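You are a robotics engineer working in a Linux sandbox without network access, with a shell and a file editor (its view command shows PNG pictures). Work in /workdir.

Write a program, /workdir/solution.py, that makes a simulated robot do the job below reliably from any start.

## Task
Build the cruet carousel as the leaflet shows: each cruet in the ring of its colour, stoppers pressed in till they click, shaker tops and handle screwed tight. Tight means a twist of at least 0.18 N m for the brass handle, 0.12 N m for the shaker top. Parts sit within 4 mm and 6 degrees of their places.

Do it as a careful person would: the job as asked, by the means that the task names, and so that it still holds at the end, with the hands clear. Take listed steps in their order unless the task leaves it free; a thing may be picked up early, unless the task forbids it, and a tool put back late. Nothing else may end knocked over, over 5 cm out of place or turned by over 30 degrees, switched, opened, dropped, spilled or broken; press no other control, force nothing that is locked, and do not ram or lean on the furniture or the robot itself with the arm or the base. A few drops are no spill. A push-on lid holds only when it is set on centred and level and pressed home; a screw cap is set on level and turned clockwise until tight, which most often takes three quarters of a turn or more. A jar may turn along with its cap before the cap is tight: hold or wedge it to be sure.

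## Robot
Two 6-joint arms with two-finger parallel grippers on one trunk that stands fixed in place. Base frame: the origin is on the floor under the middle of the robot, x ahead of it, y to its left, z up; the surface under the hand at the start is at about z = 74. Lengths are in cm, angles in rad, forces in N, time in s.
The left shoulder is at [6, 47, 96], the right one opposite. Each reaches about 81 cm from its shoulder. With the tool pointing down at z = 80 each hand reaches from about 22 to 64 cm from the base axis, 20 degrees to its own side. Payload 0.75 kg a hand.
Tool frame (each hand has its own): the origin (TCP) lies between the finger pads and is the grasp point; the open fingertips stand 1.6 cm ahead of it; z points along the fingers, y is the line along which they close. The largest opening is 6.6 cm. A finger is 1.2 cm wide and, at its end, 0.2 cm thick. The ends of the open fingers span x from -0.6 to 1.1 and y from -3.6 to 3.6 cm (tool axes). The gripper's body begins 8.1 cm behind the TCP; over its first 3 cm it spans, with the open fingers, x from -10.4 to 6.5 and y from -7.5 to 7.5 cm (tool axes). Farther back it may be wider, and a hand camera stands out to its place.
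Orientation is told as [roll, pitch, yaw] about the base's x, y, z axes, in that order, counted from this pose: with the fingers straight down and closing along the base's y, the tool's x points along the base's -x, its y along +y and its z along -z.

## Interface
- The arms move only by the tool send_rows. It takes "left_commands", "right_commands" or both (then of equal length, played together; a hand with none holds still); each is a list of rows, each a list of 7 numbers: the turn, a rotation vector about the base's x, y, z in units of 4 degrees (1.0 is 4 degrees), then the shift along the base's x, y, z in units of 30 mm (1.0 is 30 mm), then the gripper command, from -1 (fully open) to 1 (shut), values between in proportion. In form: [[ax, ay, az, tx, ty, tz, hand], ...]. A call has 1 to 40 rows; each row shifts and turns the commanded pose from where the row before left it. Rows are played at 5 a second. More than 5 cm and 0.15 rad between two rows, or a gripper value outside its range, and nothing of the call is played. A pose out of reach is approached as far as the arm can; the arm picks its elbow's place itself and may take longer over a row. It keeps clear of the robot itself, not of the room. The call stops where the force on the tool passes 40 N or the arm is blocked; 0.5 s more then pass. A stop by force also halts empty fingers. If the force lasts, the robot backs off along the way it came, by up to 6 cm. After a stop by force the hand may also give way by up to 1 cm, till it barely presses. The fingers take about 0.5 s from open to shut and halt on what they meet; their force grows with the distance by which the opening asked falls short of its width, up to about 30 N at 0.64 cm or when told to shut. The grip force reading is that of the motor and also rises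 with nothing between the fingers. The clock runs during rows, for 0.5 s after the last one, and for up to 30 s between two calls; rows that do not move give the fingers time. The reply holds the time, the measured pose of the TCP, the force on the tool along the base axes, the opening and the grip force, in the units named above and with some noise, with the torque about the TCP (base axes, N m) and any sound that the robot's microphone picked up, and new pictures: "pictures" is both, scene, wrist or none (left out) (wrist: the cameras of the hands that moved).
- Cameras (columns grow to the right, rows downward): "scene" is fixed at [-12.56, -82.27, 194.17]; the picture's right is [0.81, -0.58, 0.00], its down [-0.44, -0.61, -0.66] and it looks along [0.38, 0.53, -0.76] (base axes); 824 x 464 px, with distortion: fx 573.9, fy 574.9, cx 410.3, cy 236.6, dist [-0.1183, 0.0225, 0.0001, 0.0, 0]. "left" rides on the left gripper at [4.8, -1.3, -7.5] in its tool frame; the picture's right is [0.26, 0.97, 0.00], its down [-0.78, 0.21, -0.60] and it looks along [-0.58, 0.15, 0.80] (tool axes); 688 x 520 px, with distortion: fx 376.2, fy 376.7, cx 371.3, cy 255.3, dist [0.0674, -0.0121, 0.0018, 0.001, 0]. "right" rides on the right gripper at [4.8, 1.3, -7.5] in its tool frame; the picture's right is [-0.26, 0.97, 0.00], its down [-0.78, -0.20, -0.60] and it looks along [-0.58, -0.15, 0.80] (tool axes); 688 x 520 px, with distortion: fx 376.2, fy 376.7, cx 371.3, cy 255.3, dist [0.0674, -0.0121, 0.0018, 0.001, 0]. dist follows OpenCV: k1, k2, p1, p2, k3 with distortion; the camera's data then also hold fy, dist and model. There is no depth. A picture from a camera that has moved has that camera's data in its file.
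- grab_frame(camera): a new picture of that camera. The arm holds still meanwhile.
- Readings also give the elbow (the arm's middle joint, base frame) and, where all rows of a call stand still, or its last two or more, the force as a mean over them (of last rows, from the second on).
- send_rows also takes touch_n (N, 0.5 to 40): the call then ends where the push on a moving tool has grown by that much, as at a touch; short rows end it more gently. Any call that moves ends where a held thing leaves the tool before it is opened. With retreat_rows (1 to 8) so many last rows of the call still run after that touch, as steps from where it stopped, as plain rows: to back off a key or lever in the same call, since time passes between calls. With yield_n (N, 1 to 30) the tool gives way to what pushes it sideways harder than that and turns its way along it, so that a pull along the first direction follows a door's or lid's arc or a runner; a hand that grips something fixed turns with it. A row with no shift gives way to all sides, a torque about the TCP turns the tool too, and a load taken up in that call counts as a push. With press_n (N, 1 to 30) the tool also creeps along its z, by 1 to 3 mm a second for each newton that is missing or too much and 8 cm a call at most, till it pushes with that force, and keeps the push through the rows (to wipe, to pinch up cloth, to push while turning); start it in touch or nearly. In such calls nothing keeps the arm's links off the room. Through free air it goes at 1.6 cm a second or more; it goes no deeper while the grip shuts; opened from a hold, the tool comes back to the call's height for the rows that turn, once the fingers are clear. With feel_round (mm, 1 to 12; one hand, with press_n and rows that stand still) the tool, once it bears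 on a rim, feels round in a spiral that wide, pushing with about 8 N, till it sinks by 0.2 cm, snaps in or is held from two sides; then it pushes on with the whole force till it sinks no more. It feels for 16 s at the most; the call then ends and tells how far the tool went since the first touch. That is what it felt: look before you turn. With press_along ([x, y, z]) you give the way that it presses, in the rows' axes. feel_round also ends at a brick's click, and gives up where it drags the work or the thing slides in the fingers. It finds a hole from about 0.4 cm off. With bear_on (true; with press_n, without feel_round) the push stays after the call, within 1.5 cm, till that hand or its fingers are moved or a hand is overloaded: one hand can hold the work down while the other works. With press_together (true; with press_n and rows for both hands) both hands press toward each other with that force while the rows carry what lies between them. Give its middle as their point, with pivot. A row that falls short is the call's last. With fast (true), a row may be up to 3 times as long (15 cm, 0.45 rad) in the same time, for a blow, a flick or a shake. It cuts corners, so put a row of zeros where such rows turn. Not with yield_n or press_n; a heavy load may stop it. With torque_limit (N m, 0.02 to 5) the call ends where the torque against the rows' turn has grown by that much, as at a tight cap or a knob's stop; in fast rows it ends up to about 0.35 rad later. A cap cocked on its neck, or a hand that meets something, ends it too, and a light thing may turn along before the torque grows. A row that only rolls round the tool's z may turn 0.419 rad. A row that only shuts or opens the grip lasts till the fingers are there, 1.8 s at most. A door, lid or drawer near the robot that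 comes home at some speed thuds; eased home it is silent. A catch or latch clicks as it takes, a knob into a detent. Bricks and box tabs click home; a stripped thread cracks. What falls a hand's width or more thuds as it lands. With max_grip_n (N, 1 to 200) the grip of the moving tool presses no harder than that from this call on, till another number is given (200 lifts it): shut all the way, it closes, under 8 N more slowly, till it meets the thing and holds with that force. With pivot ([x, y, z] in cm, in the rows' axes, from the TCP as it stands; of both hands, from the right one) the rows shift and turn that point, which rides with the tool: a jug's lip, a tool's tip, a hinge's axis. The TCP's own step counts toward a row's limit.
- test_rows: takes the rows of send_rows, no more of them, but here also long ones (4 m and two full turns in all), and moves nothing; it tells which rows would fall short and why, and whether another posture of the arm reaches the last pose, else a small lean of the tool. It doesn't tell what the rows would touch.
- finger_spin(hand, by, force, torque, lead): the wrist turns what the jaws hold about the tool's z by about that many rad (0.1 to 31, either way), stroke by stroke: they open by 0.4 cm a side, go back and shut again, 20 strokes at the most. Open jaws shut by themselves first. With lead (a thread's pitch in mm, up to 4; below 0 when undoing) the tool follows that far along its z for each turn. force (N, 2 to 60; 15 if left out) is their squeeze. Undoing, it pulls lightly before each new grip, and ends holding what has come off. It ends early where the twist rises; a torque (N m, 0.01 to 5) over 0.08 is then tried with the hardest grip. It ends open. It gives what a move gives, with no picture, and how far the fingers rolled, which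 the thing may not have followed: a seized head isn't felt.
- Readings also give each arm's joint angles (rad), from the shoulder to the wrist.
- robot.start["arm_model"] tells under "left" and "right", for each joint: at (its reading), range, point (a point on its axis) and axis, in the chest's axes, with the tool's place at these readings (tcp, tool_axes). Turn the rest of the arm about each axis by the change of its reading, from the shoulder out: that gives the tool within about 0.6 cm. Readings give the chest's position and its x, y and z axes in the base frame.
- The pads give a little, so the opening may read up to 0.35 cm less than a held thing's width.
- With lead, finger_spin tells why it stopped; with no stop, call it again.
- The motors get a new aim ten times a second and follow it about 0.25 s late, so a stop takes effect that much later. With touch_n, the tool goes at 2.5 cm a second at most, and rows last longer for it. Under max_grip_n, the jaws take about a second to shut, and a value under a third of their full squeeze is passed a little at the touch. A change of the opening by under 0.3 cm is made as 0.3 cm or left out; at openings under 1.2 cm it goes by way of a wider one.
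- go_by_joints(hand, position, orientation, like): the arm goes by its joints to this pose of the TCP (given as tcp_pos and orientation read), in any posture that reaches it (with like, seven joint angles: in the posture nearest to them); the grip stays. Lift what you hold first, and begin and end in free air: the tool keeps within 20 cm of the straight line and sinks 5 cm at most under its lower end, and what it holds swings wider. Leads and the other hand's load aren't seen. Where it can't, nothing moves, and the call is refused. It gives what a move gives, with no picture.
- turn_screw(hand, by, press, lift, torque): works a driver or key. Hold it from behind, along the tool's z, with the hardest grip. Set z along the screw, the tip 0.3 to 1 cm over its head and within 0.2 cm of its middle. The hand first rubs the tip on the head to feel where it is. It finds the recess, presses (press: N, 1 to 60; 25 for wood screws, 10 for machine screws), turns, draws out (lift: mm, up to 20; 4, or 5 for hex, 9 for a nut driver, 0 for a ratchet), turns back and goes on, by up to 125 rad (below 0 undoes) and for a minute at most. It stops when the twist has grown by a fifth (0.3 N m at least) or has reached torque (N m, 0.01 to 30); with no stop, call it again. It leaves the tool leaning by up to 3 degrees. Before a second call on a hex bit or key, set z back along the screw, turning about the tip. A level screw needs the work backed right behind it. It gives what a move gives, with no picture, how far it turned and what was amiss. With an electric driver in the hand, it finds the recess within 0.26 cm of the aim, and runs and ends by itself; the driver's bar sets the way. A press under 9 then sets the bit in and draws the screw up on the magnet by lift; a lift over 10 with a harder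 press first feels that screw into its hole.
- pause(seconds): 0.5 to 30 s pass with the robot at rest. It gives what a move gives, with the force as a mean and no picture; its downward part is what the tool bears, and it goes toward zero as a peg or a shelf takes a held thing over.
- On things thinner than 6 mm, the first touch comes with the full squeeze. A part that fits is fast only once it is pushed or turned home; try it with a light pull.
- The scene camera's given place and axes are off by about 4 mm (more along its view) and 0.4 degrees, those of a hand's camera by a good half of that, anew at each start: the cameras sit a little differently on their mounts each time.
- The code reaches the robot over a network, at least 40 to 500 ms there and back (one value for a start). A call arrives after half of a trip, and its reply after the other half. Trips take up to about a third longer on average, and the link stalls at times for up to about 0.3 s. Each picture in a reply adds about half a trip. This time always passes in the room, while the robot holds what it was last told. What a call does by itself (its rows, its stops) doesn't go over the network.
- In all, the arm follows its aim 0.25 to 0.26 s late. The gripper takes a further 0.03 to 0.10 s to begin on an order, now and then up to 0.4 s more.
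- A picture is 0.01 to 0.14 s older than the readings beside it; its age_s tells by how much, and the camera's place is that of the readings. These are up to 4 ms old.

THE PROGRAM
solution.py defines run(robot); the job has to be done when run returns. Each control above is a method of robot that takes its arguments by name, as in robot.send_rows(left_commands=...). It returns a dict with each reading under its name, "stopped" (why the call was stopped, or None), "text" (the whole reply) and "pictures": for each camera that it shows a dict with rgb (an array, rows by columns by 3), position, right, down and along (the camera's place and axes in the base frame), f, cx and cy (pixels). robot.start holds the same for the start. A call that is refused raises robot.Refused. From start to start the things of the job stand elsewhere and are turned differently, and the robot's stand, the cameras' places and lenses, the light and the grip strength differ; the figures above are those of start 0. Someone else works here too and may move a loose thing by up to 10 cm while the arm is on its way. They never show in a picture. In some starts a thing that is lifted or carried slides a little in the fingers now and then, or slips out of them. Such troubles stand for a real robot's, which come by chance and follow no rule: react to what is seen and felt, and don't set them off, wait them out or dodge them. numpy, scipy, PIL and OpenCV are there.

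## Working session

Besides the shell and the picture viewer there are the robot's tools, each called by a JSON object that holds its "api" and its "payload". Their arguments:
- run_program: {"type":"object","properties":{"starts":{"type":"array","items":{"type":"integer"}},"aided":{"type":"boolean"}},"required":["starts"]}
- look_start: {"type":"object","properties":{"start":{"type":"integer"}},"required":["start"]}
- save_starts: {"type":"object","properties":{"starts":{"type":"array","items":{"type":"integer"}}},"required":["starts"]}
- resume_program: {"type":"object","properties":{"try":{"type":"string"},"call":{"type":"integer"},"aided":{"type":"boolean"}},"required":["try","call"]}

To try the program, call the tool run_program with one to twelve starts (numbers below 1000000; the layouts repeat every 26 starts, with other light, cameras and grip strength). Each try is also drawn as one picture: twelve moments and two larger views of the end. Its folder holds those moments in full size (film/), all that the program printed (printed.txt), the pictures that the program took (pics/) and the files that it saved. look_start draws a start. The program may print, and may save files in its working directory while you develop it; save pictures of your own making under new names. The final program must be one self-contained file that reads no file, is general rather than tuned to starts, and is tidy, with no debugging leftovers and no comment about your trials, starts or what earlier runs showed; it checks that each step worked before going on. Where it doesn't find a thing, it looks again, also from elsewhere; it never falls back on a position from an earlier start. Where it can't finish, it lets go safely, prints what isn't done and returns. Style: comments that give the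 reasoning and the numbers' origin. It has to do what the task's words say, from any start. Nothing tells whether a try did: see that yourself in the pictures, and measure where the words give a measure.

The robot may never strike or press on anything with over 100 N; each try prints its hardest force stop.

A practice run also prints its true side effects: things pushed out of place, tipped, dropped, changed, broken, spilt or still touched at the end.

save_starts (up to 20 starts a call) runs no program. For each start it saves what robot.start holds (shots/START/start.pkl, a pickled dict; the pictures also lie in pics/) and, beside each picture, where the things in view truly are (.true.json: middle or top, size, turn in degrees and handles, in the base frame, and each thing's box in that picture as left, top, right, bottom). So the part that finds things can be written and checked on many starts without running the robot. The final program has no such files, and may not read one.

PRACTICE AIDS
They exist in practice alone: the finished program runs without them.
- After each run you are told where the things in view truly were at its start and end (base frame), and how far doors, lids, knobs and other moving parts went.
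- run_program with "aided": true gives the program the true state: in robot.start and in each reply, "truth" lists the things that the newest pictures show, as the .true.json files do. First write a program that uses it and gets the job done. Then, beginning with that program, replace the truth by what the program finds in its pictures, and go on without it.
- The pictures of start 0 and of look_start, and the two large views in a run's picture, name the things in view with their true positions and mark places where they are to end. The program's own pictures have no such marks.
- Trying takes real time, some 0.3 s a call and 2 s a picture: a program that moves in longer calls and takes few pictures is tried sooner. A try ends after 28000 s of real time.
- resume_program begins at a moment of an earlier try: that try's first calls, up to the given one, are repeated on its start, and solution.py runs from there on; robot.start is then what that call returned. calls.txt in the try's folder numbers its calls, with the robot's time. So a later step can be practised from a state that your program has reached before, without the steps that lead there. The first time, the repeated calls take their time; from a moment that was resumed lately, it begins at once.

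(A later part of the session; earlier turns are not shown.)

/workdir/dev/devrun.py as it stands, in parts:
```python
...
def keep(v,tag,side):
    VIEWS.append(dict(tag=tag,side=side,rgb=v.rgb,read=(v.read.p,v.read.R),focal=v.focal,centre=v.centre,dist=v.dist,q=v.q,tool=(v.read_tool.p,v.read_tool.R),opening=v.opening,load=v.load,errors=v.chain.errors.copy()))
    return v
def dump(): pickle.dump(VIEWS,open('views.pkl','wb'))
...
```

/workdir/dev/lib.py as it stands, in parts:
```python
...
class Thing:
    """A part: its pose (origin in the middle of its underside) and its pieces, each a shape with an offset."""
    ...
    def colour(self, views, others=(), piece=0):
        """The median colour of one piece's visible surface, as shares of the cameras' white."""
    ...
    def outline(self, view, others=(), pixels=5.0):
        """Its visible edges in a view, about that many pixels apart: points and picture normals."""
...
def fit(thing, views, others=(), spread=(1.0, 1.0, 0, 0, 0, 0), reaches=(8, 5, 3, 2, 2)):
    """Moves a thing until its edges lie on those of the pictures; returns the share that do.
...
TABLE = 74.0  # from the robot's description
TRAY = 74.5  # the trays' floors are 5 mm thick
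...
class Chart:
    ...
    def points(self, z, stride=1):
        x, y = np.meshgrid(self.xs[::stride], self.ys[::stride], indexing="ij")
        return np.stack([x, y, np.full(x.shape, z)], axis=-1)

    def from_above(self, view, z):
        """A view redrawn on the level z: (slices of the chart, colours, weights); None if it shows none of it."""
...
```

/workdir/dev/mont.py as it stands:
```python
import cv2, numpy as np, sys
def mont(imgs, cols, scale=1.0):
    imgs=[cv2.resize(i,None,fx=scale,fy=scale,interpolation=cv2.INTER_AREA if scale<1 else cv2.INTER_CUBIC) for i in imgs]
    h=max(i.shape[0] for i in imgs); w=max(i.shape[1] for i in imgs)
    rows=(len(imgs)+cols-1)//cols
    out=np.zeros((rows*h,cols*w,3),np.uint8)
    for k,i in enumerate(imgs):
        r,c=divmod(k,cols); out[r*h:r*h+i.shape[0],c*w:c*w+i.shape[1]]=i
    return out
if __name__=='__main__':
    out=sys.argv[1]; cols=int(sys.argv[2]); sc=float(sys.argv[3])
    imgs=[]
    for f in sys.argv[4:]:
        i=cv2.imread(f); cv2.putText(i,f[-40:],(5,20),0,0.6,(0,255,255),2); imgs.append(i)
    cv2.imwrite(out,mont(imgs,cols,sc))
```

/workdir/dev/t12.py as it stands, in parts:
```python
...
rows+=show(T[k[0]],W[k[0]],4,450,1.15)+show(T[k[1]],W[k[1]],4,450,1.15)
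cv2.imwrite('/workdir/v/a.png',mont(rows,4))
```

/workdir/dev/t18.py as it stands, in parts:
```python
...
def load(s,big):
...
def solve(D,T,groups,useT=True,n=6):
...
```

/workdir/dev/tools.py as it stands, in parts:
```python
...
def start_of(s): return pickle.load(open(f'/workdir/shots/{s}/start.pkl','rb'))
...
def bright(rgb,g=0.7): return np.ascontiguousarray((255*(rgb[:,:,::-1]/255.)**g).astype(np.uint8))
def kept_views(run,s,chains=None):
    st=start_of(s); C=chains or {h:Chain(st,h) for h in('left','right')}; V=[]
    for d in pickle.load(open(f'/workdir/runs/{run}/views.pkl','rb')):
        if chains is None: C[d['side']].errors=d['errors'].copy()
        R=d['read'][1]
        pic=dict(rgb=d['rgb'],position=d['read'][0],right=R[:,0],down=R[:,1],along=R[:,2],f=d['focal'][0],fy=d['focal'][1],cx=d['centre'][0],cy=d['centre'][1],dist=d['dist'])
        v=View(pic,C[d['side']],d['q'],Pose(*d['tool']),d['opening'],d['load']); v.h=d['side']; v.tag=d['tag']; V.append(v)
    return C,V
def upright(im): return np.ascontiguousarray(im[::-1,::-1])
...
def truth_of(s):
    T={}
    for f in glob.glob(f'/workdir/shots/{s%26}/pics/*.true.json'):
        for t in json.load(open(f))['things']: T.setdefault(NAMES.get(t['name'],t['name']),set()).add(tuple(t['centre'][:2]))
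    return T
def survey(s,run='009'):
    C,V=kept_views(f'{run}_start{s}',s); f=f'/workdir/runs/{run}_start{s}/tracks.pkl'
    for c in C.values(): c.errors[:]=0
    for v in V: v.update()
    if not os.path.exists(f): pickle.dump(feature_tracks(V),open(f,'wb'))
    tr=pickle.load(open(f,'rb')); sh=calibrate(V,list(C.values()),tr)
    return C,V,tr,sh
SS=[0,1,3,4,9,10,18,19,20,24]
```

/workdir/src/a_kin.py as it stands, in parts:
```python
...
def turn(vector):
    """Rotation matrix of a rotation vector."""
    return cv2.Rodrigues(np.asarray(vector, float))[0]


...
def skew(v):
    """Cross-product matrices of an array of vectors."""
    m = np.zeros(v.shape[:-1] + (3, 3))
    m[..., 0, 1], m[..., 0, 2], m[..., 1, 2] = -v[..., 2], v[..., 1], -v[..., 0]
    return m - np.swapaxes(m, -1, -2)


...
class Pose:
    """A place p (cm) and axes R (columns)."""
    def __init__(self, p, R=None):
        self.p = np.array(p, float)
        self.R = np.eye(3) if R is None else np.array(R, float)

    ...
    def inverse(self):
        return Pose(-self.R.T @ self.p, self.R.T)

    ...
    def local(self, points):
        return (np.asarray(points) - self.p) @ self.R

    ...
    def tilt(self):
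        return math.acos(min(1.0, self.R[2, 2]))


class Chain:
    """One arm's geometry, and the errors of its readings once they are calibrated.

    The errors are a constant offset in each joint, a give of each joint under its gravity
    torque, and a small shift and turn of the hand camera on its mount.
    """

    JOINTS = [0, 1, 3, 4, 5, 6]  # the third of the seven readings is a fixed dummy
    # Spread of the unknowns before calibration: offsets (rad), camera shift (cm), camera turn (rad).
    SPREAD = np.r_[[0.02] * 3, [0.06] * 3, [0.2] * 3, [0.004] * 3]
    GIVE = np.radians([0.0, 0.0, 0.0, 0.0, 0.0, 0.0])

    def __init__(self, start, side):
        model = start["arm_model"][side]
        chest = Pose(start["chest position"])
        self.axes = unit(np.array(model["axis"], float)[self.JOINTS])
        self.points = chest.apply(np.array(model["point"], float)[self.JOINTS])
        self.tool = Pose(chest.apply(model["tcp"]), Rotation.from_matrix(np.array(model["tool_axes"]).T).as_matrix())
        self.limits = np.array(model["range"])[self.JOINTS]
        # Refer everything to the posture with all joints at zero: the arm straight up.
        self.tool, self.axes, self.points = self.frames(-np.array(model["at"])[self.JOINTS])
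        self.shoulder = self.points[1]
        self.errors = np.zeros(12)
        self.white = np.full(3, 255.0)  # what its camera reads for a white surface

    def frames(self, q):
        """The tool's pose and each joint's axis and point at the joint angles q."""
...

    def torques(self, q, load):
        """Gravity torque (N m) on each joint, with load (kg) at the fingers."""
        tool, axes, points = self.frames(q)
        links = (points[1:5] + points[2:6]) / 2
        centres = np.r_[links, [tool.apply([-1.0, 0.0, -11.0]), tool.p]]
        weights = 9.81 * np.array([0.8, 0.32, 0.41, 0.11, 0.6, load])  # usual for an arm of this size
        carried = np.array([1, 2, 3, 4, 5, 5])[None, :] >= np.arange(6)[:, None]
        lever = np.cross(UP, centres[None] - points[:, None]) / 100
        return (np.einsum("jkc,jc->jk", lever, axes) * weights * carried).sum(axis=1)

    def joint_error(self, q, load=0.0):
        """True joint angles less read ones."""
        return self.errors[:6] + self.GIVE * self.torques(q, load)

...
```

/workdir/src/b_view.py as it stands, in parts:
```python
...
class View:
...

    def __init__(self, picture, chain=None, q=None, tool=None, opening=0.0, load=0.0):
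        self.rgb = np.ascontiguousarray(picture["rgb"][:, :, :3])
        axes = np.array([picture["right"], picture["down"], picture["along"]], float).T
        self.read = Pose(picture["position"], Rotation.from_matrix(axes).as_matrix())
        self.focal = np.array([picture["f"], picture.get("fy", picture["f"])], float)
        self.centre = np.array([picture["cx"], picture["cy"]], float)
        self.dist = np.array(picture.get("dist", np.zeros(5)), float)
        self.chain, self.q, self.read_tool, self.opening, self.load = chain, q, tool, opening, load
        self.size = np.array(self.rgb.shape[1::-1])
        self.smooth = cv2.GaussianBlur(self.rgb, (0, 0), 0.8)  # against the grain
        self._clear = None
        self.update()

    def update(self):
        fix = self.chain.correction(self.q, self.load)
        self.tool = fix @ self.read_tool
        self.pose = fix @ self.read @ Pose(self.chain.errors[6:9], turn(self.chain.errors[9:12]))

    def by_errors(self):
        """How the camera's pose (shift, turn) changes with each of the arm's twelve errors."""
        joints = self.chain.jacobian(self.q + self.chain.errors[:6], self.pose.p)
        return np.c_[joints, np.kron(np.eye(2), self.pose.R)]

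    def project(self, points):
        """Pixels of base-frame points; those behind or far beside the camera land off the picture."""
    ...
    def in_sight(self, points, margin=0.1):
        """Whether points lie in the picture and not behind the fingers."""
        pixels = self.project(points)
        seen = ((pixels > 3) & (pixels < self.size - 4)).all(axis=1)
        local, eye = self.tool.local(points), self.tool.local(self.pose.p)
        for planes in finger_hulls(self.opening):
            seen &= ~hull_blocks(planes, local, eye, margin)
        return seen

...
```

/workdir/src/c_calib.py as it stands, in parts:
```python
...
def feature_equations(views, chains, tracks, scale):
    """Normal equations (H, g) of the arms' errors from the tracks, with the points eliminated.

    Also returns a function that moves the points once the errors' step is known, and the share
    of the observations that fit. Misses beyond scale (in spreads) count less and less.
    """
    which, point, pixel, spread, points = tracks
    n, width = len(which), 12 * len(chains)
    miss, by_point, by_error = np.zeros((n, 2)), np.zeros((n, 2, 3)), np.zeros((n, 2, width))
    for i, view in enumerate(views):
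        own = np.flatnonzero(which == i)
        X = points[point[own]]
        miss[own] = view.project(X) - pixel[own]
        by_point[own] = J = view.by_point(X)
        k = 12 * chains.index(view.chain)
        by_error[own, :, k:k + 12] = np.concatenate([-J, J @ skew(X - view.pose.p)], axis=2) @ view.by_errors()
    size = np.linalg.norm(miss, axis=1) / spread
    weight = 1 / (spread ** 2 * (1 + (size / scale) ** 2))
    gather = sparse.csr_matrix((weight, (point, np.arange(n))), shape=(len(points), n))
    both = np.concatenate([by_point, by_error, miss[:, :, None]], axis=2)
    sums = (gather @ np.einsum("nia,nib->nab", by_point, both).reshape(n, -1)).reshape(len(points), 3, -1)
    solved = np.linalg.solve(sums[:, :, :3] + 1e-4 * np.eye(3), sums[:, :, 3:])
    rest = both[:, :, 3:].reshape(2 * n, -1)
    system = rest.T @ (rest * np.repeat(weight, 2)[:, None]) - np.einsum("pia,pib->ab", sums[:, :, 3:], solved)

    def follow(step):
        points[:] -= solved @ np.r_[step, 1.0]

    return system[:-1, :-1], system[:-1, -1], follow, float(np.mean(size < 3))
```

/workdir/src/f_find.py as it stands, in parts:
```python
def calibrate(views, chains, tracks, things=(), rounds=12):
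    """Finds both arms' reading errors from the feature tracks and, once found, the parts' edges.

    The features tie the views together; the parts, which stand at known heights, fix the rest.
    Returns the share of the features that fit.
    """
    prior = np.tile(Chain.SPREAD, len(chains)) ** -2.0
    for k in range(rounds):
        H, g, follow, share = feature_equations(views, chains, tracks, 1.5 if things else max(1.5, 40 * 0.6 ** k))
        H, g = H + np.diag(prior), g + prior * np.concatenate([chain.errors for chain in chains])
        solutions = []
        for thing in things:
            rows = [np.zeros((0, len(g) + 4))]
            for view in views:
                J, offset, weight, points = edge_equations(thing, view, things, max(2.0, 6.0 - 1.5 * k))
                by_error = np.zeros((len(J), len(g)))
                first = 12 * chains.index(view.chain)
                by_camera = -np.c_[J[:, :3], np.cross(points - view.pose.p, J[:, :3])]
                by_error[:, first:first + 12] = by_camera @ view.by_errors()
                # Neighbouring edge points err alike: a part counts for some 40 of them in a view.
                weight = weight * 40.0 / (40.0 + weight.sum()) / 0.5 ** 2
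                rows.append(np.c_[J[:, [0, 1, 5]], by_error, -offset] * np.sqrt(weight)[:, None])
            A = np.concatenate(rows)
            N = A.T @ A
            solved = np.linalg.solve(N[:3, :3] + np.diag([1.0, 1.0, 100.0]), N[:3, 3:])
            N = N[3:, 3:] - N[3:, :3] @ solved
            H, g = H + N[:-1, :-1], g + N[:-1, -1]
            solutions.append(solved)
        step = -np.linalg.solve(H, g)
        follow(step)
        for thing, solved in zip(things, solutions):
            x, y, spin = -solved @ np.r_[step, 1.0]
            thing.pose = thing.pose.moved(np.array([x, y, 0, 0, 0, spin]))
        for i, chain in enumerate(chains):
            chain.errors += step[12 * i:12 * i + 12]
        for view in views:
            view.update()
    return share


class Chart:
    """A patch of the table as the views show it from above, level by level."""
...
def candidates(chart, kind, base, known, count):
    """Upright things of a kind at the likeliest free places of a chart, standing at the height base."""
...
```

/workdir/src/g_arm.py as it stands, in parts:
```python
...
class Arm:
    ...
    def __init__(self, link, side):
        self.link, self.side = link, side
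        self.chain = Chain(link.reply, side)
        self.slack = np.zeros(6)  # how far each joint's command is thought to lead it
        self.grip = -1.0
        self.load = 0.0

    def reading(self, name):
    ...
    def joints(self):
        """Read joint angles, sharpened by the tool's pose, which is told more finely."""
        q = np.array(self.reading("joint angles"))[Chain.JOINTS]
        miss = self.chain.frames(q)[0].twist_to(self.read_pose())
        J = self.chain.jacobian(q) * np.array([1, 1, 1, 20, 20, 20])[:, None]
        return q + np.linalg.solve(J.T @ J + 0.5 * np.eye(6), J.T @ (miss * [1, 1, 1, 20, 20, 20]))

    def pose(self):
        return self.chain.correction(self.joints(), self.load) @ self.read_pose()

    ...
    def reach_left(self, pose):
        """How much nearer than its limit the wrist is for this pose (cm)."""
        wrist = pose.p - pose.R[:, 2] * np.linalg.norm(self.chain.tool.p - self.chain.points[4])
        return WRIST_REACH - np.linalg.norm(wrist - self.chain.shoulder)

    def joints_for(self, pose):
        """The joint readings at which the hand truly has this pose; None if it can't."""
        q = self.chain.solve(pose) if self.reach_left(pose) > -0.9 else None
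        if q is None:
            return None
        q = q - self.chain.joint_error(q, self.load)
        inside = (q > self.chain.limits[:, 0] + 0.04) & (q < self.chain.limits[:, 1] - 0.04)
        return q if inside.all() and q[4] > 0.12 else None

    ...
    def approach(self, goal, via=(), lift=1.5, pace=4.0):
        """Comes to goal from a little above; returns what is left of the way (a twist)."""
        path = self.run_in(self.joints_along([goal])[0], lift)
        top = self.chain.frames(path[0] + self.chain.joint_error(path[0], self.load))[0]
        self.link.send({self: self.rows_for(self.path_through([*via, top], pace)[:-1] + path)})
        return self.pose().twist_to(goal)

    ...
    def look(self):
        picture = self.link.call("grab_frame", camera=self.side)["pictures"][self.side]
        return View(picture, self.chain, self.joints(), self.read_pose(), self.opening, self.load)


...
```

```bash
cd /workdir
python3 - <<'E'
import re
s=open('/workdir/src/a_kin.py').read()
a=s.index('    def torques(self, q, load):')
s=s[:a]+'''    def base(self):
        """The rigid motion that takes the arm from where it should stand to where it does."""
        R = turn([*self.errors[15:17], 0.0])
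        return Pose(self.errors[12:15] + self.shoulder - R @ self.shoulder, R)

    def true_pose(self, q):
        return self.base() @ self.frames(q + self.errors[:6])[0]

    def correction(self, q):
        """The rigid motion that takes the hand from where it is read to where it is."""
        return self.true_pose(q) @ self.frames(q)[0].inverse()
'''
a=s.index('    The errors are a constant offset'); b=s.index('    def __init__(self, start, side):')
s=s[:a]+'''    The errors are a constant offset in each joint, a small shift and turn of the hand camera on
    its mount, and a small shift and tilt of the arm's base.
    """

    JOINTS = [0, 1, 3, 4, 5, 6]  # the third of the seven readings is a fixed dummy
    # Their spread before calibration (cm, rad), from the robot's description: "2 to 6 degrees" at the
    # wrist, "some millimetres" in place, and 0.2 cm and 0.2 degrees for the camera, more along its view.
    SPREAD = np.r_[[0.015] * 3, [0.05] * 3, 0.17, 0.17, 0.33, [0.003] * 3, [0.5] * 3, [0.006] * 2]

'''+s[b:]
s=s.replace("np.zeros(12)","np.zeros(len(self.SPREAD))")
open('/workdir/src/a_kin.py','w').write(s)

s=open('/workdir/src/b_view.py').read()
s=s.replace("def __init__(self, picture, chain=None, q=None, tool=None, opening=0.0, load=0.0):","def __init__(self, picture, chain, q, tool, opening):")
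s=s.replace("self.chain, self.q, self.read_tool, self.opening, self.load = chain, q, tool, opening, load","self.chain, self.q, self.read_tool, self.opening = chain, q, tool, opening")
s=s.replace("self.chain.correction(self.q, self.load)","self.chain.correction(self.q)")
s=s.replace('''each of the arm's twelve errors."""''','''each of the arm's errors."""''')
s=s.replace('''        return np.c_[joints, np.kron(np.eye(2), self.pose.R)]''','''        base = np.block([[np.eye(3), -skew(self.pose.p - self.chain.shoulder)], [np.zeros((3, 3)), np.eye(3)]])
        return np.c_[joints, np.kron(np.eye(2), self.pose.R), base[:, :5]]''')
open('/workdir/src/b_view.py','w').write(s)

s=open('/workdir/src/c_calib.py').read()
s=s.replace("n, width = len(which), 12 * len(chains)","n, each = len(which), len(Chain.SPREAD)")
s=s.replace("np.zeros((n, 2, width))","np.zeros((n, 2, each * len(chains)))")
s=s.replace("k = 12 * chains.index(view.chain)","k = each * chains.index(view.chain)").replace("k:k + 12]","k:k + each]")
open('/workdir/src/c_calib.py','w').write(s)

s=open('/workdir/src/f_find.py').read()
s=s.replace("    prior = np.tile(Chain.SPREAD, len(chains)) ** -2.0\n","    prior, each = np.tile(Chain.SPREAD, len(chains)) ** -2.0, len(Chain.SPREAD)\n")
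s=s.replace("first = 12 * chains","first = each * chains").replace("first:first + 12]","first:first + each]").replace("step[12 * i:12 * i + 12]","step[each * i:each * i + each]")
open('/workdir/src/f_find.py','w').write(s)

s=open('/workdir/src/g_arm.py').read()
s=s.replace("        self.load = 0.0\n","")
s=s.replace("self.chain.correction(self.joints(), self.load)","self.chain.correction(self.joints())")
s=s.replace('''        q = self.chain.solve(pose) if self.reach_left(pose) > -0.9 else None
        if q is None:
            return None
        q = q - self.chain.joint_error(q, self.load)
''','''        q = self.chain.solve(self.chain.base().inverse() @ pose) if self.reach_left(pose) > -0.9 else None
        if q is None:
            return None
        q = q - self.chain.errors[:6]
''')
s=s.replace("np.linalg.norm(wrist - self.chain.shoulder)","np.linalg.norm(wrist - self.chain.shoulder - self.chain.errors[12:15])")
s=s.replace("        top = self.chain.frames(path[0] + self.chain.joint_error(path[0], self.load))[0]\n","        top = self.chain.true_pose(path[0])\n")
s=s.replace("self.opening, self.load)","self.opening)")
open('/workdir/src/g_arm.py','w').write(s)
s=open('/workdir/dev/devrun.py').read()
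s=s.replace("load=v.load,","")
open('/workdir/dev/devrun.py','w').write(s)
s=open('/workdir/dev/tools.py').read()
s=s.replace(",d['opening'],d['load'])",",d['opening'])").replace("C[d['side']].errors=d['errors'].copy()","C[d['side']].errors=np.r_[d['errors'],np.zeros(5)][:17]")
open('/workdir/dev/tools.py','w').write(s)
E
dev/build.sh /dev/null; cd dev; cat > t16.py <<'E'
from tools import *
ims=[]
for s in SS:
    C,V,tr,sh=survey(s); T=truth_of(s); t1=time.time()
    for c in C.values(): c.white=np.percentile(np.concatenate([v.smooth[::6,::6].reshape(-1,3) for v in V if v.chain is c]),98,axis=0)
    ch=Chart(V,(15,-66),(84,64)); K=[]
    for k in('foot','cage','platter'): K+=candidates(ch,k,TABLE if k=='foot' else TRAY,K,1)
    for k,n in(('chilli',1),('salt',2),('collar',1)): K+=candidates(ch,k,TRAY,K,n)
    for t in K: fit(t,V,K,(.5,.5,0,0,0,.05),(6,4,3))
    sh=calibrate(V,list(C.values()),tr,K,6)
    T['salt']|=T['pepper']
    P=np.array([t.pose.p[:2] for t in K]); Q=np.array([min(T[t.kind],key=lambda q:np.hypot(*(q-t.pose.p[:2]))) for t in K])
    d=P-Q; A=np.zeros((len(P),2,3)); A[:,0,0]=A[:,1,1]=1; A[:,0,2]=-P[:,1]; A[:,1,2]=P[:,0]-45; x=np.linalg.lstsq(A.reshape(-1,3),d.ravel(),rcond=None)[0]
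    print(s,'gauge',x*[10,10,57],'rest mm',np.round(10*(d.ravel()-A.reshape(-1,3)@x),1),'%.2f'%sh,'%.1f s'%(time.time()-t1))
    for c in C.values(): print('    ',np.degrees(c.errors[:6]),c.errors[6:9],np.degrees(c.errors[9:12]),c.errors[12:15],np.degrees(c.errors[15:]))
    pickle.dump(({h:(c.errors,c.white) for h,c in C.items()},[(t.kind,t.pose.p,t.pose.R) for t in K]),open(f'/workdir/runs/009_start{s}/stage3.pkl','wb'))
E
python3 t16.py
```

```text
0 gauge [0.2  2.65 0.15] rest mm [-0.   0.5  0.3 -0.  -0.3 -0.1 -0.1  0.1 -0.  -0.  -0.2 -0.1  0.3 -0.4] 0.97 3.7 s
     [ 0.36  0.17  0.23 -1.66  0.27 -2.73] [-0.22 -0.16  0.02] [0.02 0.14 0.13] [ 0.01 -0.01 -0.1 ] [ 0.2  -0.41]
     [ 0.23 -0.09 -0.8   0.03  0.84 -4.48] [ 0.04 -0.15 -0.38] [-0.24  0.08  0.  ] [-0.01  0.01 -0.  ] [-0.01  0.51]
1 gauge [ 7.99 -0.05  0.14] rest mm [ 0.   0.4  0.2 -0.2 -0.2  0.5 -0.1 -0.3  0.1 -0.4 -0.1 -0.2  0.1  0.3] 0.95 3.8 s
     [-0.09 -0.57 -0.09 -0.17 -1.52  4.  ] [0.01 0.18 0.39] [ 0.13 -0.05 -0.16] [ 0.06 -0.03 -0.01] [-0.02  0.67]
     [ 0.13  0.7  -0.49 -0.31 -2.06 -0.76] [ 0.11 -0.13  0.52] [-0.16  0.05  0.02] [-0.06  0.02  0.17] [ 0.22 -0.3 ]
3 gauge [-4.34  0.62  0.12] rest mm [ 0.2 -0.1  0.3 -0.1 -0.3  0.5 -0.3 -0.3 -0.2 -0.5 -0.  -0.2  0.3  0.7] 0.96 3.8 s
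     [ 0.41 -0.05 -0.19 -1.51  1.99  3.42] [-0.18  0.19 -0.31] [-0.09 -0.   -0.04] [ 0.1  -0.08 -0.16] [0.1 0.1]
     [ 0.97  0.18  0.02 -2.36  0.36 -1.66] [-0.14  0.18 -0.36] [-0.22  0.    0.01] [-0.11  0.08 -0.02] [-0.07 -0.22]
4 gauge [0.4  1.66 0.14] rest mm [-0.1 -0.2 -0.  -0.2 -0.5  0.7  0.1 -0.1 -0.2 -0.7  0.2 -0.3  0.5  0.7] 0.96 4.0 s
     [-1.1   0.08  0.53  3.11 -0.07 -0.49] [ 0.13  0.25 -0.17] [-0.01  0.04  0.05] [ 0.09  0.36 -0.05] [-0.15 -0.42]
     [-0.63 -0.1  -0.44  2.71 -0.33 -2.8 ] [ 0.24 -0.07  0.38] [ 0.09 -0.03 -0.06] [-0.09 -0.36  0.06] [0.24 0.33]
9 gauge [-2.69 -0.15 -0.23] rest mm [ 0.8  0.2  0.2 -0.6 -0.4  0.9 -0.5 -0.3  0.  -0.6 -0.4 -0.2  0.1  0.6] 0.96 3.8 s
     [-0.12 -0.1  -0.06  1.16 -0.4  -1.26] [ 0.    0.2  -0.09] [ 0.09 -0.04 -0.01] [-0.27  0.35 -0.16] [-0.14  0.12]
     [-1.37  0.08 -0.35  4.31  2.68  2.8 ] [-0.06  0.12 -0.14] [ 0.1  -0.1  -0.03] [ 0.28 -0.35  0.04] [0.37 0.12]
10 gauge [2.76 0.57 0.05] rest mm [ 0.8 -0.6 -0.1  0.1 -0.3 -0.2 -0.1  0.1 -0.1  0.2 -0.2 -0.1  0.1  0.6] 0.97 3.9 s
     [-1.01 -0.15 -0.55  2.7   0.74 -5.01] [0.08 0.33 0.23] [0.09 0.06 0.01] [ 0.18  0.12 -0.09] [0.01 0.42]
     [-0.15 -0.37 -0.28  0.88 -1.06  2.06] [ 0.04 -0.02 -0.23] [ 0.04 -0.13 -0.1 ] [-0.13 -0.09  0.15] [0.21 0.62]
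18 gauge [1.47 6.23 0.66] rest mm [-0.5 -0.   0.5 -0.3 -0.2  0.5 -0.2 -0.2  0.  -0.3 -0.1 -0.4  0.5  0.8] 0.94 3.9 s
     [-0.7  -0.51  0.22  0.66  0.44 -0.74] [ 0.16 -0.21 -0.46] [-0.05 -0.04 -0.08] [-0.04  0.34  0.12] [0.06 0.52]
     [-0.83 -0.17 -0.03  5.19 -2.14  0.15] [-0.25 -0.05 -0.1 ] [-0.02  0.17  0.04] [ 0.05 -0.34  0.13] [0.14 0.15]
19 gauge [-4.17  2.93  0.18] rest mm [ 0.2  0.   0.1 -0.1 -0.4  0.6 -0.  -0.2 -0.2 -0.3  0.  -0.8  0.2  0.7] 0.95 4.1 s
     [ 0.64 -0.06  0.1  -2.66  1.57 -1.25] [-0.06 -0.15 -0.27] [0.01 0.12 0.08] [-0.01  0.   -0.06] [ 0.27 -0.  ]
     [ 0.55 -0.26  0.27 -0.58  0.48 -0.32] [-0.05  0.08  0.09] [0.29 0.05 0.04] [0.01 0.01 0.21] [0.07 0.28]
20 gauge [ 0.45 -2.02 -0.19] rest mm [ 0.3 -0.3  0.  -0.2 -0.3  0.6 -0.2 -0.1  0.1 -0.4 -0.2 -0.1  0.3  0.6] 0.95 4.1 s
     [ 1.11  0.13 -0.69 -2.97  0.39  2.08] [ 0.07  0.15 -0.06] [-0.28 -0.07 -0.09] [ 0.07 -0.36 -0.1 ] [0.43 0.15]
     [ 1.34 -0.43 -0.09 -5.12  0.03  2.72] [-0.13 -0.09  0.27] [0.03 0.12 0.15] [-0.06  0.35  0.15] [-0.32  0.5 ]
24 gauge [ 1.34 -3.44 -0.48] rest mm [ 0.1 -0.2  0.4 -0.2 -0.2  0.5 -0.2 -0.3  0.  -0.2 -0.3 -0.2  0.3  0.7] 0.97 4.1 s
     [-0.29  0.06  0.47  2.85 -2.84  4.06] [ 0.19 -0.21 -0.01] [-0.03 -0.13 -0.06] [-0.15  0.32  0.12] [-0.12 -0.13]
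     [-0.98 -0.17  0.37  1.92  0.32 -1.19] [-0.02  0.15  0.11] [-0.03 -0.06 -0.11] [ 0.14 -0.31  0.13] [0.28 0.06]
```

```bash
cd /workdir/dev; cat >> tools.py <<'E'
def stage3(s,run='009'):
    st=start_of(s%26); C={h:Chain(st,h) for h in('left','right')}
    E,KK=pickle.load(open(f'/workdir/runs/{run}_start{s}/stage3.pkl','rb'))
    for h in C: C[h].errors,C[h].white=E[h]
    return C,kept_views(f'{run}_start{s}',s%26,C)[1],[Thing(k,Pose(p,R)) for k,p,R in KK]
def overlay(v,things,g=.7):
    im=bright(v.rgb,g)
    for t in things:
        for q in v.project(t.outline(v,things,4.)[0]): cv2.circle(im,(int(round(q[0])),int(round(q[1]))),0,(255,0,255),-1)
    return upright(im)
E
cat > t20.py <<'E'
from tools import *
R={}
for s in SS:
    C,V,K=stage3(s); K=K[:3]; T=truth_of(s); t1=time.time()
    ch=Chart(V,(15,-66),(84,64))
    for k,n in(('chilli',1),('salt',2),('soy',2),('handle',1),('lid',1),('top',2),('collar',1),('stopper',2),('ball',6)):
        L=[]
        for t in candidates(ch,k,TRAY,K,n+4):
            sh=fit(t,V,K,(.3,.3,0,0,0,0),(4,2,2)); L.append((sh,t))
        L.sort(key=lambda x:-x[0]); K+=[t for _,t in L[:n]]
        R.setdefault(k,[]).append((s,[(sh,t.colour(V,K),t.pose.p) for sh,t in L],n))
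    R.setdefault('rings',[]).append([K[2].colour(V,K,i) for i in range(6)]+[K[0].colour(V,K),K[1].colour(V,K)])
    print(s,'%.1f'%(time.time()-t1),end=' ')
print()
for k,v in R.items():
    if k=='rings':
        for x in v[:4]: print(*x)
        continue
    print(k)
    for s,L,n in v: print('  ',s,' '.join('%.2f'%x[0] for x in L[:n]),'|',' '.join('%.2f'%x[0] for x in L[n:n+2]),*[x[1] for x in L[:min(n,2)]],'| next',L[n][1] if len(L)>n else '')
E
python3 t20.py
```

```text
0 4.9 1 4.4 3 4.7 4 5.1 9 5.3 10 4.7 18 4.7 19 5.5 20 5.1 24 5.1 
chilli
   0 0.61 | 0.29 0.19 [0.15 0.26 0.19] | next [0.5  0.5  0.47]
   1 0.61 | 0.34 0.32 [0.13 0.22 0.15] | next [0.51 0.51 0.49]
   3 0.47 | 0.26 0.16 [0.23 0.36 0.27] | next [0.15 0.22 0.34]
   4 0.56 | 0.30 0.20 [0.18 0.31 0.24] | next [0.6  0.61 0.6 ]
   9 0.54 | 0.31 0.23 [0.2  0.32 0.27] | next [0.54 0.54 0.56]
   10 0.53 | 0.26 0.25 [0.19 0.31 0.24] | next [0.52 0.52 0.53]
   18 0.57 | 0.31 0.30 [0.15 0.25 0.18] | next [0.37 0.16 0.14]
   19 0.58 | 0.36 0.27 [0.17 0.28 0.24] | next [0.5  0.51 0.54]
   20 0.61 | 0.29 0.20 [0.17 0.28 0.21] | next [0.59 0.58 0.57]
   24 0.56 | 0.32 0.28 [0.16 0.26 0.18] | next [0.52 0.52 0.53]
salt
   0 0.63 0.49 | 0.19 0.15 [0.49 0.49 0.48] [0.15 0.22 0.32] | next [0.75 0.62 0.43]
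   1 0.56 0.48 | 0.22 0.15 [0.53 0.53 0.51] [0.17 0.24 0.38] | next [0.39 0.16 0.14]
   3 0.60 0.47 | 0.20 0.11 [0.51 0.52 0.52] [0.15 0.22 0.35] | next [0.38 0.26 0.16]
   4 0.55 0.46 | 0.19 0.14 [0.59 0.61 0.6 ] [0.15 0.22 0.35] | next [0.24 0.24 0.22]
   9 0.55 0.55 | 0.14 0.13 [0.53 0.53 0.56] [0.18 0.25 0.41] | next [0.41 0.41 0.4 ]
   10 0.60 0.50 | 0.17 0.16 [0.51 0.52 0.52] [0.16 0.23 0.36] | next [0.37 0.28 0.13]
   18 0.62 0.43 | 0.17 0.14 [0.51 0.5  0.49] [0.15 0.22 0.36] | next [0.55 0.53 0.49]
   19 0.69 0.50 | 0.23 0.19 [0.52 0.52 0.54] [0.15 0.23 0.4 ] | next [0.24 0.24 0.25]
   20 0.53 0.48 | 0.16 0.16 [0.57 0.56 0.56] [0.19 0.25 0.35] | next [0.38 0.39 0.39]
   24 0.61 0.51 | 0.13 0.12 [0.51 0.51 0.51] [0.15 0.22 0.35] | next [0.36 0.25 0.11]
soy
   0 0.54 0.46 | 0.27 0.21 [0.36 0.17 0.14] [0.16 0.16 0.14] | next [0.68 0.55 0.39]
   1 0.59 0.45 | 0.14 0.11 [0.38 0.15 0.13] [0.11 0.12 0.11] | next [0.3  0.28 0.28]
   3 0.53 0.17 | 0.14 0.13 [0.4  0.2  0.18] [0.64 0.61 0.42] | next [0.71 0.67 0.56]
   4 0.54 0.51 | 0.15 0.14 [0.4  0.15 0.13] [0.19 0.19 0.18] | next [0.55 0.43 0.32]
   9 0.13 0.11 | 0.09 0.08 [0.35 0.39 0.41] [0.72 0.67 0.56] | next [0.28 0.24 0.16]
   10 0.17 0.16 | 0.15 0.11 [0.45 0.4  0.38] [0.68 0.66 0.48] | next [0.64 0.57 0.44]
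   18 0.54 0.18 | 0.14 0.12 [0.37 0.17 0.15] [0.37 0.38 0.39] | next [0.9  0.77 0.55]
   19 0.54 0.52 | 0.12 0.12 [0.37 0.14 0.12] [0.18 0.17 0.17] | next [0.67 0.63 0.47]
   20 0.47 0.44 | 0.19 0.14 [0.38 0.15 0.13] [0.19 0.19 0.18] | next [0.46 0.37 0.28]
   24 0.55 0.44 | 0.28 0.21 [0.37 0.15 0.12] [0.14 0.13 0.14] | next [0.82 0.67 0.48]
handle
   0 0.58 | 0.19 0.18 [0.34 0.23 0.04] | next [0.64 0.52 0.37]
   1 0.63 | 0.22 0.16 [0.35 0.22 0.04] | next [0.36 0.37 0.37]
   3 0.63 | 0.24 0.12 [0.36 0.23 0.05] | next [0.39 0.25 0.2 ]
   4 0.59 | 0.13 0.12 [0.34 0.25 0.04] | next [0.57 0.48 0.35]
   9 0.57 | 0.12 0.11 [0.34 0.23 0.04] | next [0.38 0.39 0.42]
   10 0.65 | 0.16 0.14 [0.35 0.23 0.04] | next [0.53 0.48 0.42]
   18 0.63 | 0.25 0.17 [0.36 0.24 0.03] | next [0.85 0.73 0.57]
   19 0.16 | 0.15 0.15 [0.48 0.45 0.35] | next [0.52 0.45 0.36]
   20 0.62 | 0.14 0.13 [0.36 0.23 0.03] | next [0.55 0.51 0.39]
   24 0.59 | 0.25 0.16 [0.35 0.22 0.04] | next [0.7  0.63 0.47]
lid
   0 0.63 | 0.24 0.23 [0.34 0.56 0.38] | next [0.5 0.5 0.5]
   1 0.60 | 0.19 0.19 [0.32 0.53 0.36] | next [0.43 0.45 0.44]
   3 0.55 | 0.20 0.19 [0.35 0.59 0.42] | next [0.65 0.65 0.64]
   4 0.57 | 0.20 0.18 [0.32 0.54 0.38] | next [0.48 0.48 0.47]
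   9 0.53 | 0.23 0.22 [0.34 0.57 0.4 ] | next [0.56 0.55 0.53]
   10 0.56 | 0.22 0.20 [0.35 0.61 0.44] | next [0.3  0.22 0.1 ]
   18 0.56 | 0.22 0.18 [0.33 0.57 0.4 ] | next [0.51 0.51 0.5 ]
   19 0.59 | 0.21 0.21 [0.33 0.55 0.4 ] | next [0.45 0.44 0.43]
   20 0.60 | 0.23 0.21 [0.33 0.55 0.38] | next [0.47 0.46 0.45]
   24 0.55 | 0.21 0.18 [0.35 0.59 0.41] | next [0.64 0.63 0.57]
top
   0 0.65 0.65 | 0.20 0.20 [0.57 0.55 0.51] [0.62 0.6  0.55] | next [0.54 0.47 0.4 ]
   1 0.62 0.54 | 0.15 0.14 [0.56 0.54 0.48] [0.52 0.5  0.44] | next [0.44 0.37 0.15]
   3 0.57 0.54 | 0.17 0.17 [0.63 0.61 0.57] [0.45 0.44 0.41] | next [0.55 0.47 0.37]
   4 0.67 0.59 | 0.15 0.15 [0.49 0.49 0.46] [0.4  0.4  0.37] | next [0.6  0.5  0.38]
   9 0.62 0.61 | 0.21 0.20 [0.54 0.51 0.48] [0.45 0.44 0.42] | next [0.55 0.48 0.39]
   10 0.64 0.61 | 0.23 0.18 [0.62 0.6  0.58] [0.45 0.43 0.42] | next [0.58 0.48 0.4 ]
   18 0.60 0.19 | 0.19 0.18 [0.46 0.46 0.44] [0.71 0.62 0.47] | next [0.36 0.29 0.1 ]
   19 0.70 0.59 | 0.19 0.17 [0.52 0.51 0.48] [0.46 0.44 0.41] | next [0.6  0.52 0.42]
   20 0.66 0.64 | 0.19 0.16 [0.58 0.56 0.51] [0.48 0.45 0.42] | next [0.54 0.46 0.36]
   24 0.64 0.63 | 0.20 0.16 [0.64 0.62 0.57] [1.24 1.27 1.23] | next [0.64 0.55 0.42]
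collar
   0 0.58 | 0.19 0.18 [0.6  0.47 0.13] | next [0.35 0.36 0.34]
   1 0.68 | 0.16 0.14 [0.58 0.46 0.13] | next [0.42 0.38 0.33]
   3 0.62 | 0.25 0.23 [0.57 0.44 0.13] | next [0.73 0.71 0.61]
   4 0.53 | 0.21 0.18 [0.29 0.21 0.04] | next [0.66 0.54 0.39]
   9 0.54 | 0.20 0.19 [0.36 0.28 0.06] | next [0.66 0.56 0.4 ]
   10 0.58 | 0.21 0.20 [0.3  0.22 0.05] | next [0.63 0.54 0.44]
   18 0.64 | 0.23 0.19 [0.41 0.32 0.08] | next [0.72 0.62 0.5 ]
   19 0.66 | 0.22 0.19 [0.43 0.34 0.09] | next [0.61 0.52 0.41]
   20 0.64 | 0.22 0.21 [0.35 0.26 0.05] | next [0.78 0.71 0.56]
   24 0.61 | 0.20 0.16 [0.52 0.4  0.12] | next [0.43 0.41 0.4 ]
stopper
   0 0.64 0.58 | 0.27 0.26 [0.69 0.68 0.62] [0.61 0.6  0.55] | next [0.8  0.66 0.42]
   1 0.51 0.50 | 0.24 0.22 [0.72 0.7  0.64] [0.73 0.74 0.72] | next [0.39 0.37 0.34]
   3 0.45 0.26 | 0.22 0.22 [0.72 0.72 0.7 ] [0.29 0.2  0.14] | next [0.57 0.51 0.42]
   4 0.58 0.57 | 0.18 0.16 [0.71 0.71 0.68] [0.7  0.69 0.64] | next [0.56 0.48 0.4 ]
   9 0.50 0.48 | 0.22 0.20 [0.7  0.71 0.71] [0.67 0.68 0.68] | next [0.61 0.52 0.43]
   10 0.61 0.27 | 0.19 0.18 [0.71 0.71 0.67] [0.4  0.35 0.37] | next [0.55 0.5  0.42]
   18 0.50 0.24 | 0.20 0.18 [0.73 0.73 0.7 ] [0.37 0.34 0.34] | next [0.56 0.46 0.4 ]
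   19 0.53 0.49 | 0.27 0.17 [0.71 0.71 0.7 ] [0.71 0.7  0.67] | next [0.5  0.45 0.38]
   20 0.49 0.28 | 0.25 0.23 [0.74 0.72 0.64] [0.78 0.62 0.38] | next [0.63 0.53 0.4 ]
   24 0.49 0.48 | 0.41 0.22 [0.61 0.59 0.54] [0.8  0.78 0.74] | next [0.38 0.33 0.33]
ball
   0 0.64 0.49 0.45 0.42 0.36 0.36 | 0.33 0.17 [0.57 0.47 0.33] [0.36 0.33 0.3 ] | next [0.43 0.37 0.31]
   1 0.53 0.40 0.34 0.32 0.32 0.30 | 0.21 0.19 [0.34 0.31 0.3 ] [0.5  0.43 0.34] | next [0.52 0.49 0.49]
   3 0.54 0.52 0.49 0.37 0.29 0.27 | 0.22 0.20 [0.47 0.41 0.3 ] [0.47 0.41 0.32] | next [0.36 0.33 0.32]
   4 0.50 0.36 0.36 0.31 0.30 0.23 | 0.19 0.17 [0.46 0.4  0.32] [0.48 0.41 0.3 ] | next [0.43 0.37 0.29]
   9 0.48 0.48 0.42 0.31 0.31 0.22 | 0.19 0.16 [0.47 0.41 0.33] [0.52 0.44 0.36] | next [0.39 0.34 0.32]
   10 0.52 0.47 0.44 0.31 0.30 0.21 | 0.19 0.13 [0.46 0.42 0.34] [0.49 0.42 0.33] | next [0.49 0.55 0.44]
   18 0.55 0.41 0.38 0.22 0.22 0.19 | 0.18 0.17 [0.44 0.4  0.31] [0.43 0.4  0.31] | next [0.4  0.34 0.31]
   19 0.55 0.53 0.50 0.47 0.29 0.25 | 0.17 0.14 [0.47 0.41 0.31] [0.45 0.39 0.29] | next [0.82 0.69 0.47]
   20 0.51 0.48 0.40 0.39 0.39 0.24 | 0.23 0.18 [0.44 0.39 0.3 ] [0.37 0.33 0.28] | next [0.94 0.91 0.83]
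   24 0.52 0.42 0.39 0.38 0.37 0.25 | 0.20 0.18 [0.43 0.38 0.29] [0.44 0.37 0.29] | next [0.46 0.39 0.35]
[0.77 0.62 0.4 ] [0.17 0.16 0.16] [0.67 0.19 0.15] [0.34 0.61 0.42] [0.94 0.95 0.91] [0.21 0.36 0.62] [0.29 0.29 0.29] [0.89 0.88 0.81]
[0.76 0.62 0.4 ] [0.16 0.15 0.15] [0.65 0.2  0.16] [0.39 0.64 0.46] [1.   1.02 0.99] [0.21 0.36 0.61] [0.32 0.32 0.32] [0.87 0.86 0.76]
[0.8  0.65 0.41] [0.16 0.16 0.16] [0.7  0.2  0.15] [0.33 0.58 0.4 ] [0.94 0.95 0.89] [0.21 0.35 0.61] [0.29 0.29 0.3 ] [0.98 0.98 0.93]
[0.85 0.68 0.42] [0.17 0.16 0.16] [0.71 0.2  0.15] [0.34 0.61 0.42] [1.03 1.05 1.01] [0.23 0.38 0.66] [0.31 0.32 0.32] [0.97 0.96 0.91]
```

```bash
cd /workdir/dev; cat >> tools.py <<'E'
def mosaic(V,low,high,z,cell=.1):
    ch=Chart(V,low,high,cell); tot=np.zeros((len(ch.xs),len(ch.ys),3),np.float32); cnt=np.zeros(tot.shape[:2],np.float32); cov=cnt.copy()
    for v in V:
        d=ch.from_above(v,z)
        if d:
            p,c,w=d; P=ch.points(z)[p]; r=v.pose.p-P; cov[p]+=w; w=w*(r[...,2]/np.linalg.norm(r,axis=-1))**30
            tot[p]+=c/v.chain.white*220*w[...,None]; cnt[p]+=w
    im=np.clip(tot/np.maximum(cnt,1e-20)[...,None],0,255).astype(np.uint8)
    return upright(bright(im,.8)),cov[::-1,::-1]
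E
cat > t21.py <<'E'
from tools import *
ims=[]
for s in (3,10,18,19,20):
    C,V,K=stage3(s); im,cov=mosaic(V,(20,-62),(82,60),76,.13); cv2.putText(im,str(s),(10,30),0,1,(0,255,255),2); ims.append(im)
ims.append(cv2.applyColorMap(np.clip(cov*40,0,255).astype(np.uint8),cv2.COLORMAP_JET))
cv2.imwrite('/workdir/v/a.png',mont(ims,2))
E
python3 t21.py
```

```text
(no output)
```

View /workdir/v/a.png

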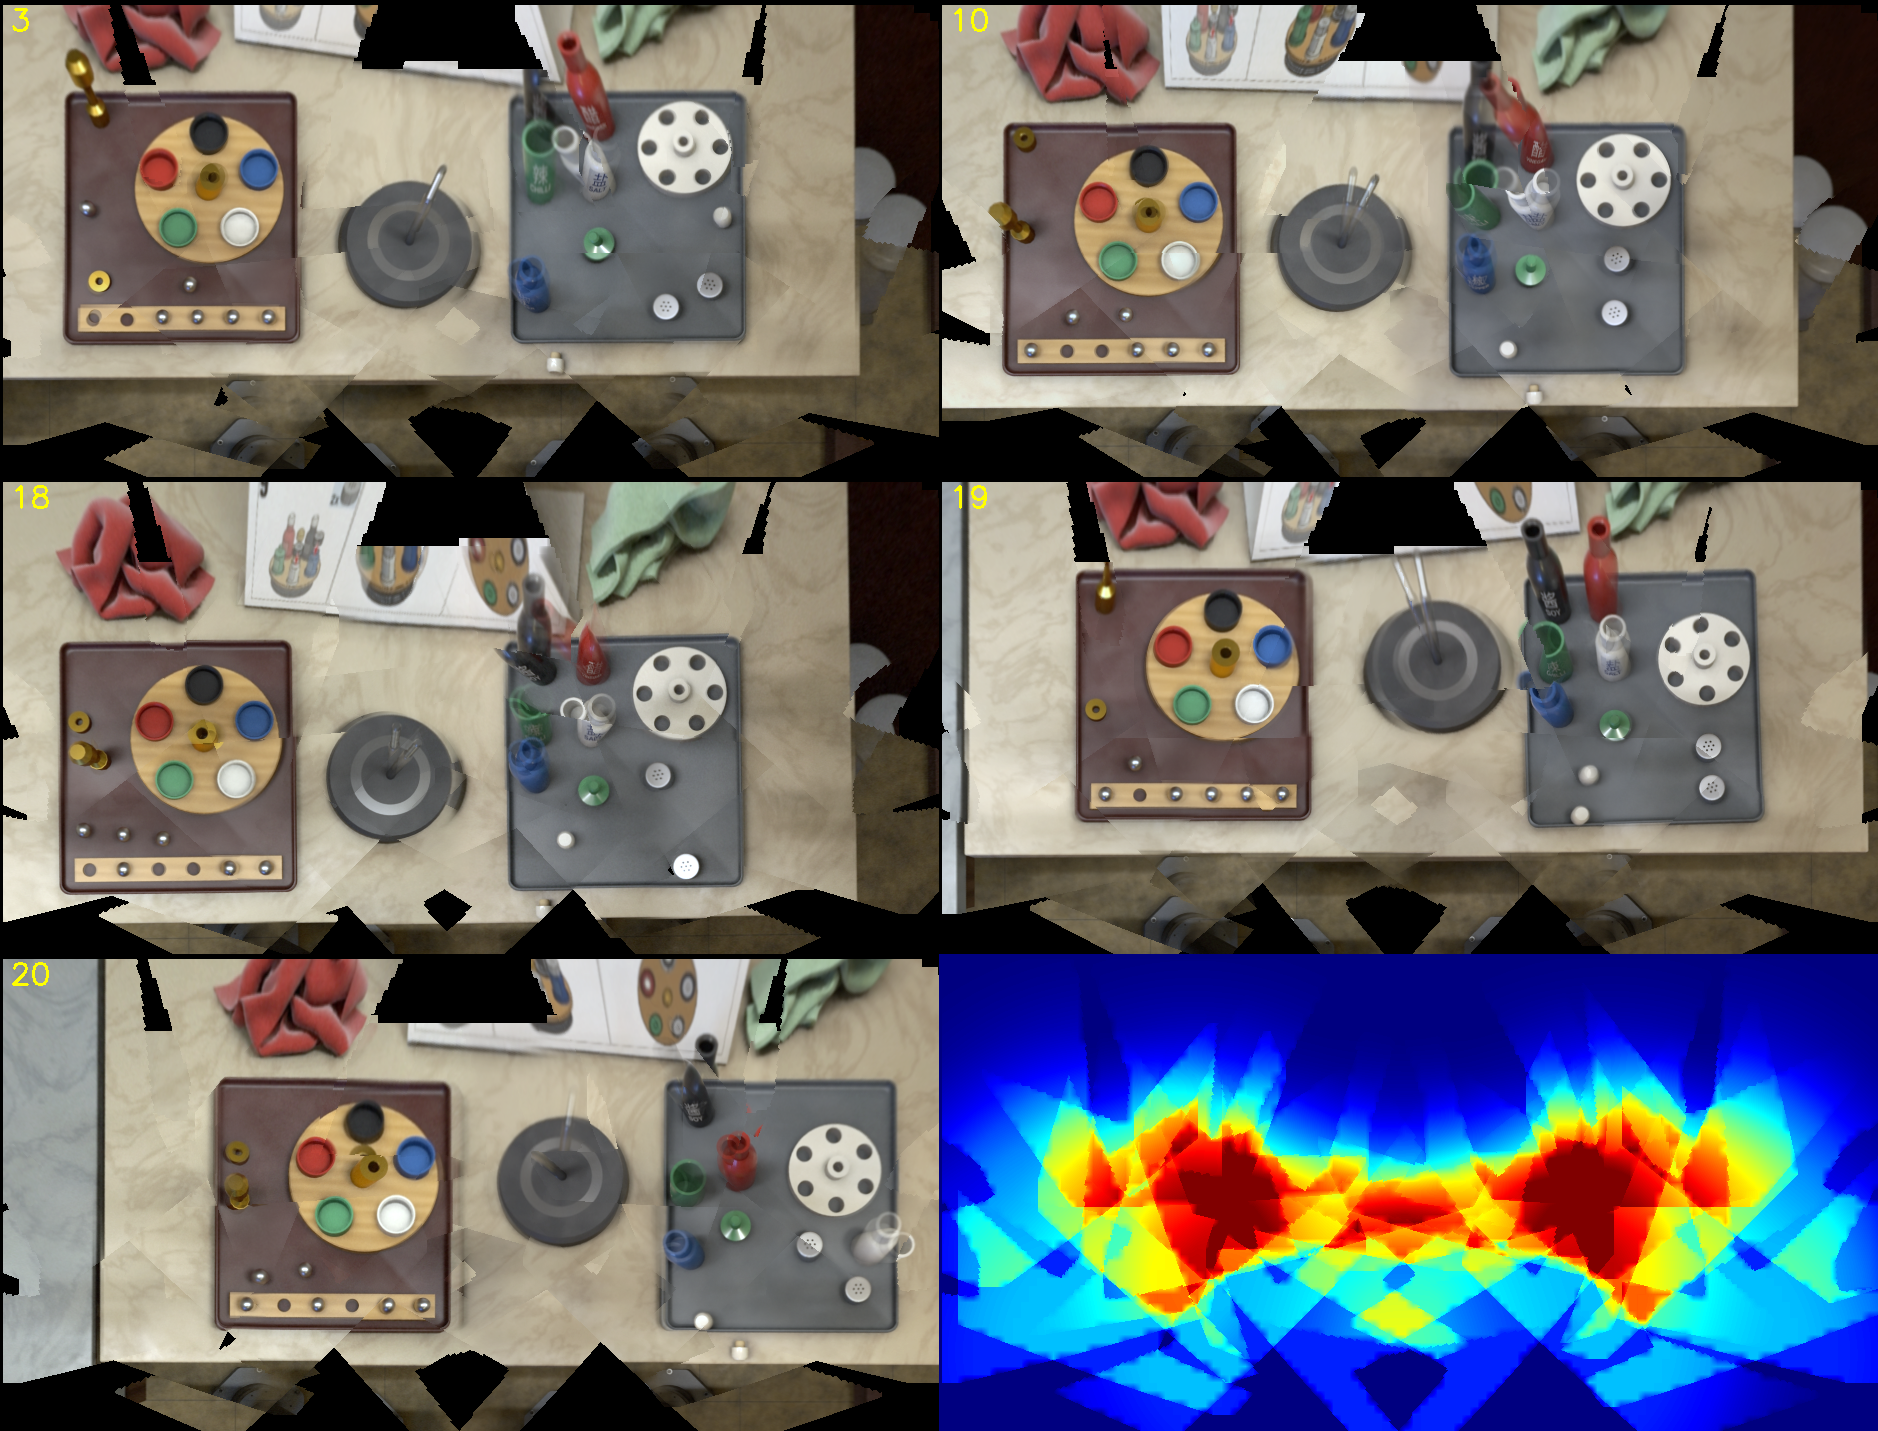

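```bash
cd /workdir/dev; cat >> tools.py <<'E'
def zoom(v,c,half,out=300,things=(),g=.7):
    uv=v.project(np.array(c)[None])[0]; s=half*v.focal[0]/v.pose.local(c)[2]
    k=out/(2*s); M=np.array([[-k,0,out/2+k*uv[0]],[0,-k,out/2+k*uv[1]]])
    im=cv2.warpAffine(bright(v.rgb,g),M,(out,out),flags=cv2.INTER_CUBIC)
    for t in things:
        for q in v.project(t.outline(v,things,3.0)[0])@M[:,:2].T+M[:,2]: cv2.circle(im,(int(round(q[0])),int(round(q[1]))),1,(255,0,255),-1)
    return im
E
cat > t22.py <<'E'
from tools import *
ims=[]
for s,(u,w) in ((3,(555,363)),(10,(1534-939,394)),(18,(543,906-477)),(20,(740,1350-954))):
    C,V,K=stage3(s); c=np.array([82-w*.13,60-u*.13,75.1]); print(c)
    W=sorted([v for v in V if v.in_sight(c[None]).all()],key=lambda v:np.linalg.norm(v.pose.p-c))[:3]
    ims+=[zoom(v,c,4,300) for v in W]+[np.zeros((300,300,3),np.uint8)]*(3-len(W))
cv2.imwrite('/workdir/v/a.png',mont(ims,6))
E
python3 t22.py
```

```text
[ 34.81 -12.15  75.1 ]
[ 30.78 -17.35  75.1 ]
[ 26.23 -10.59  75.1 ]
[ 30.52 -36.2   75.1 ]
```

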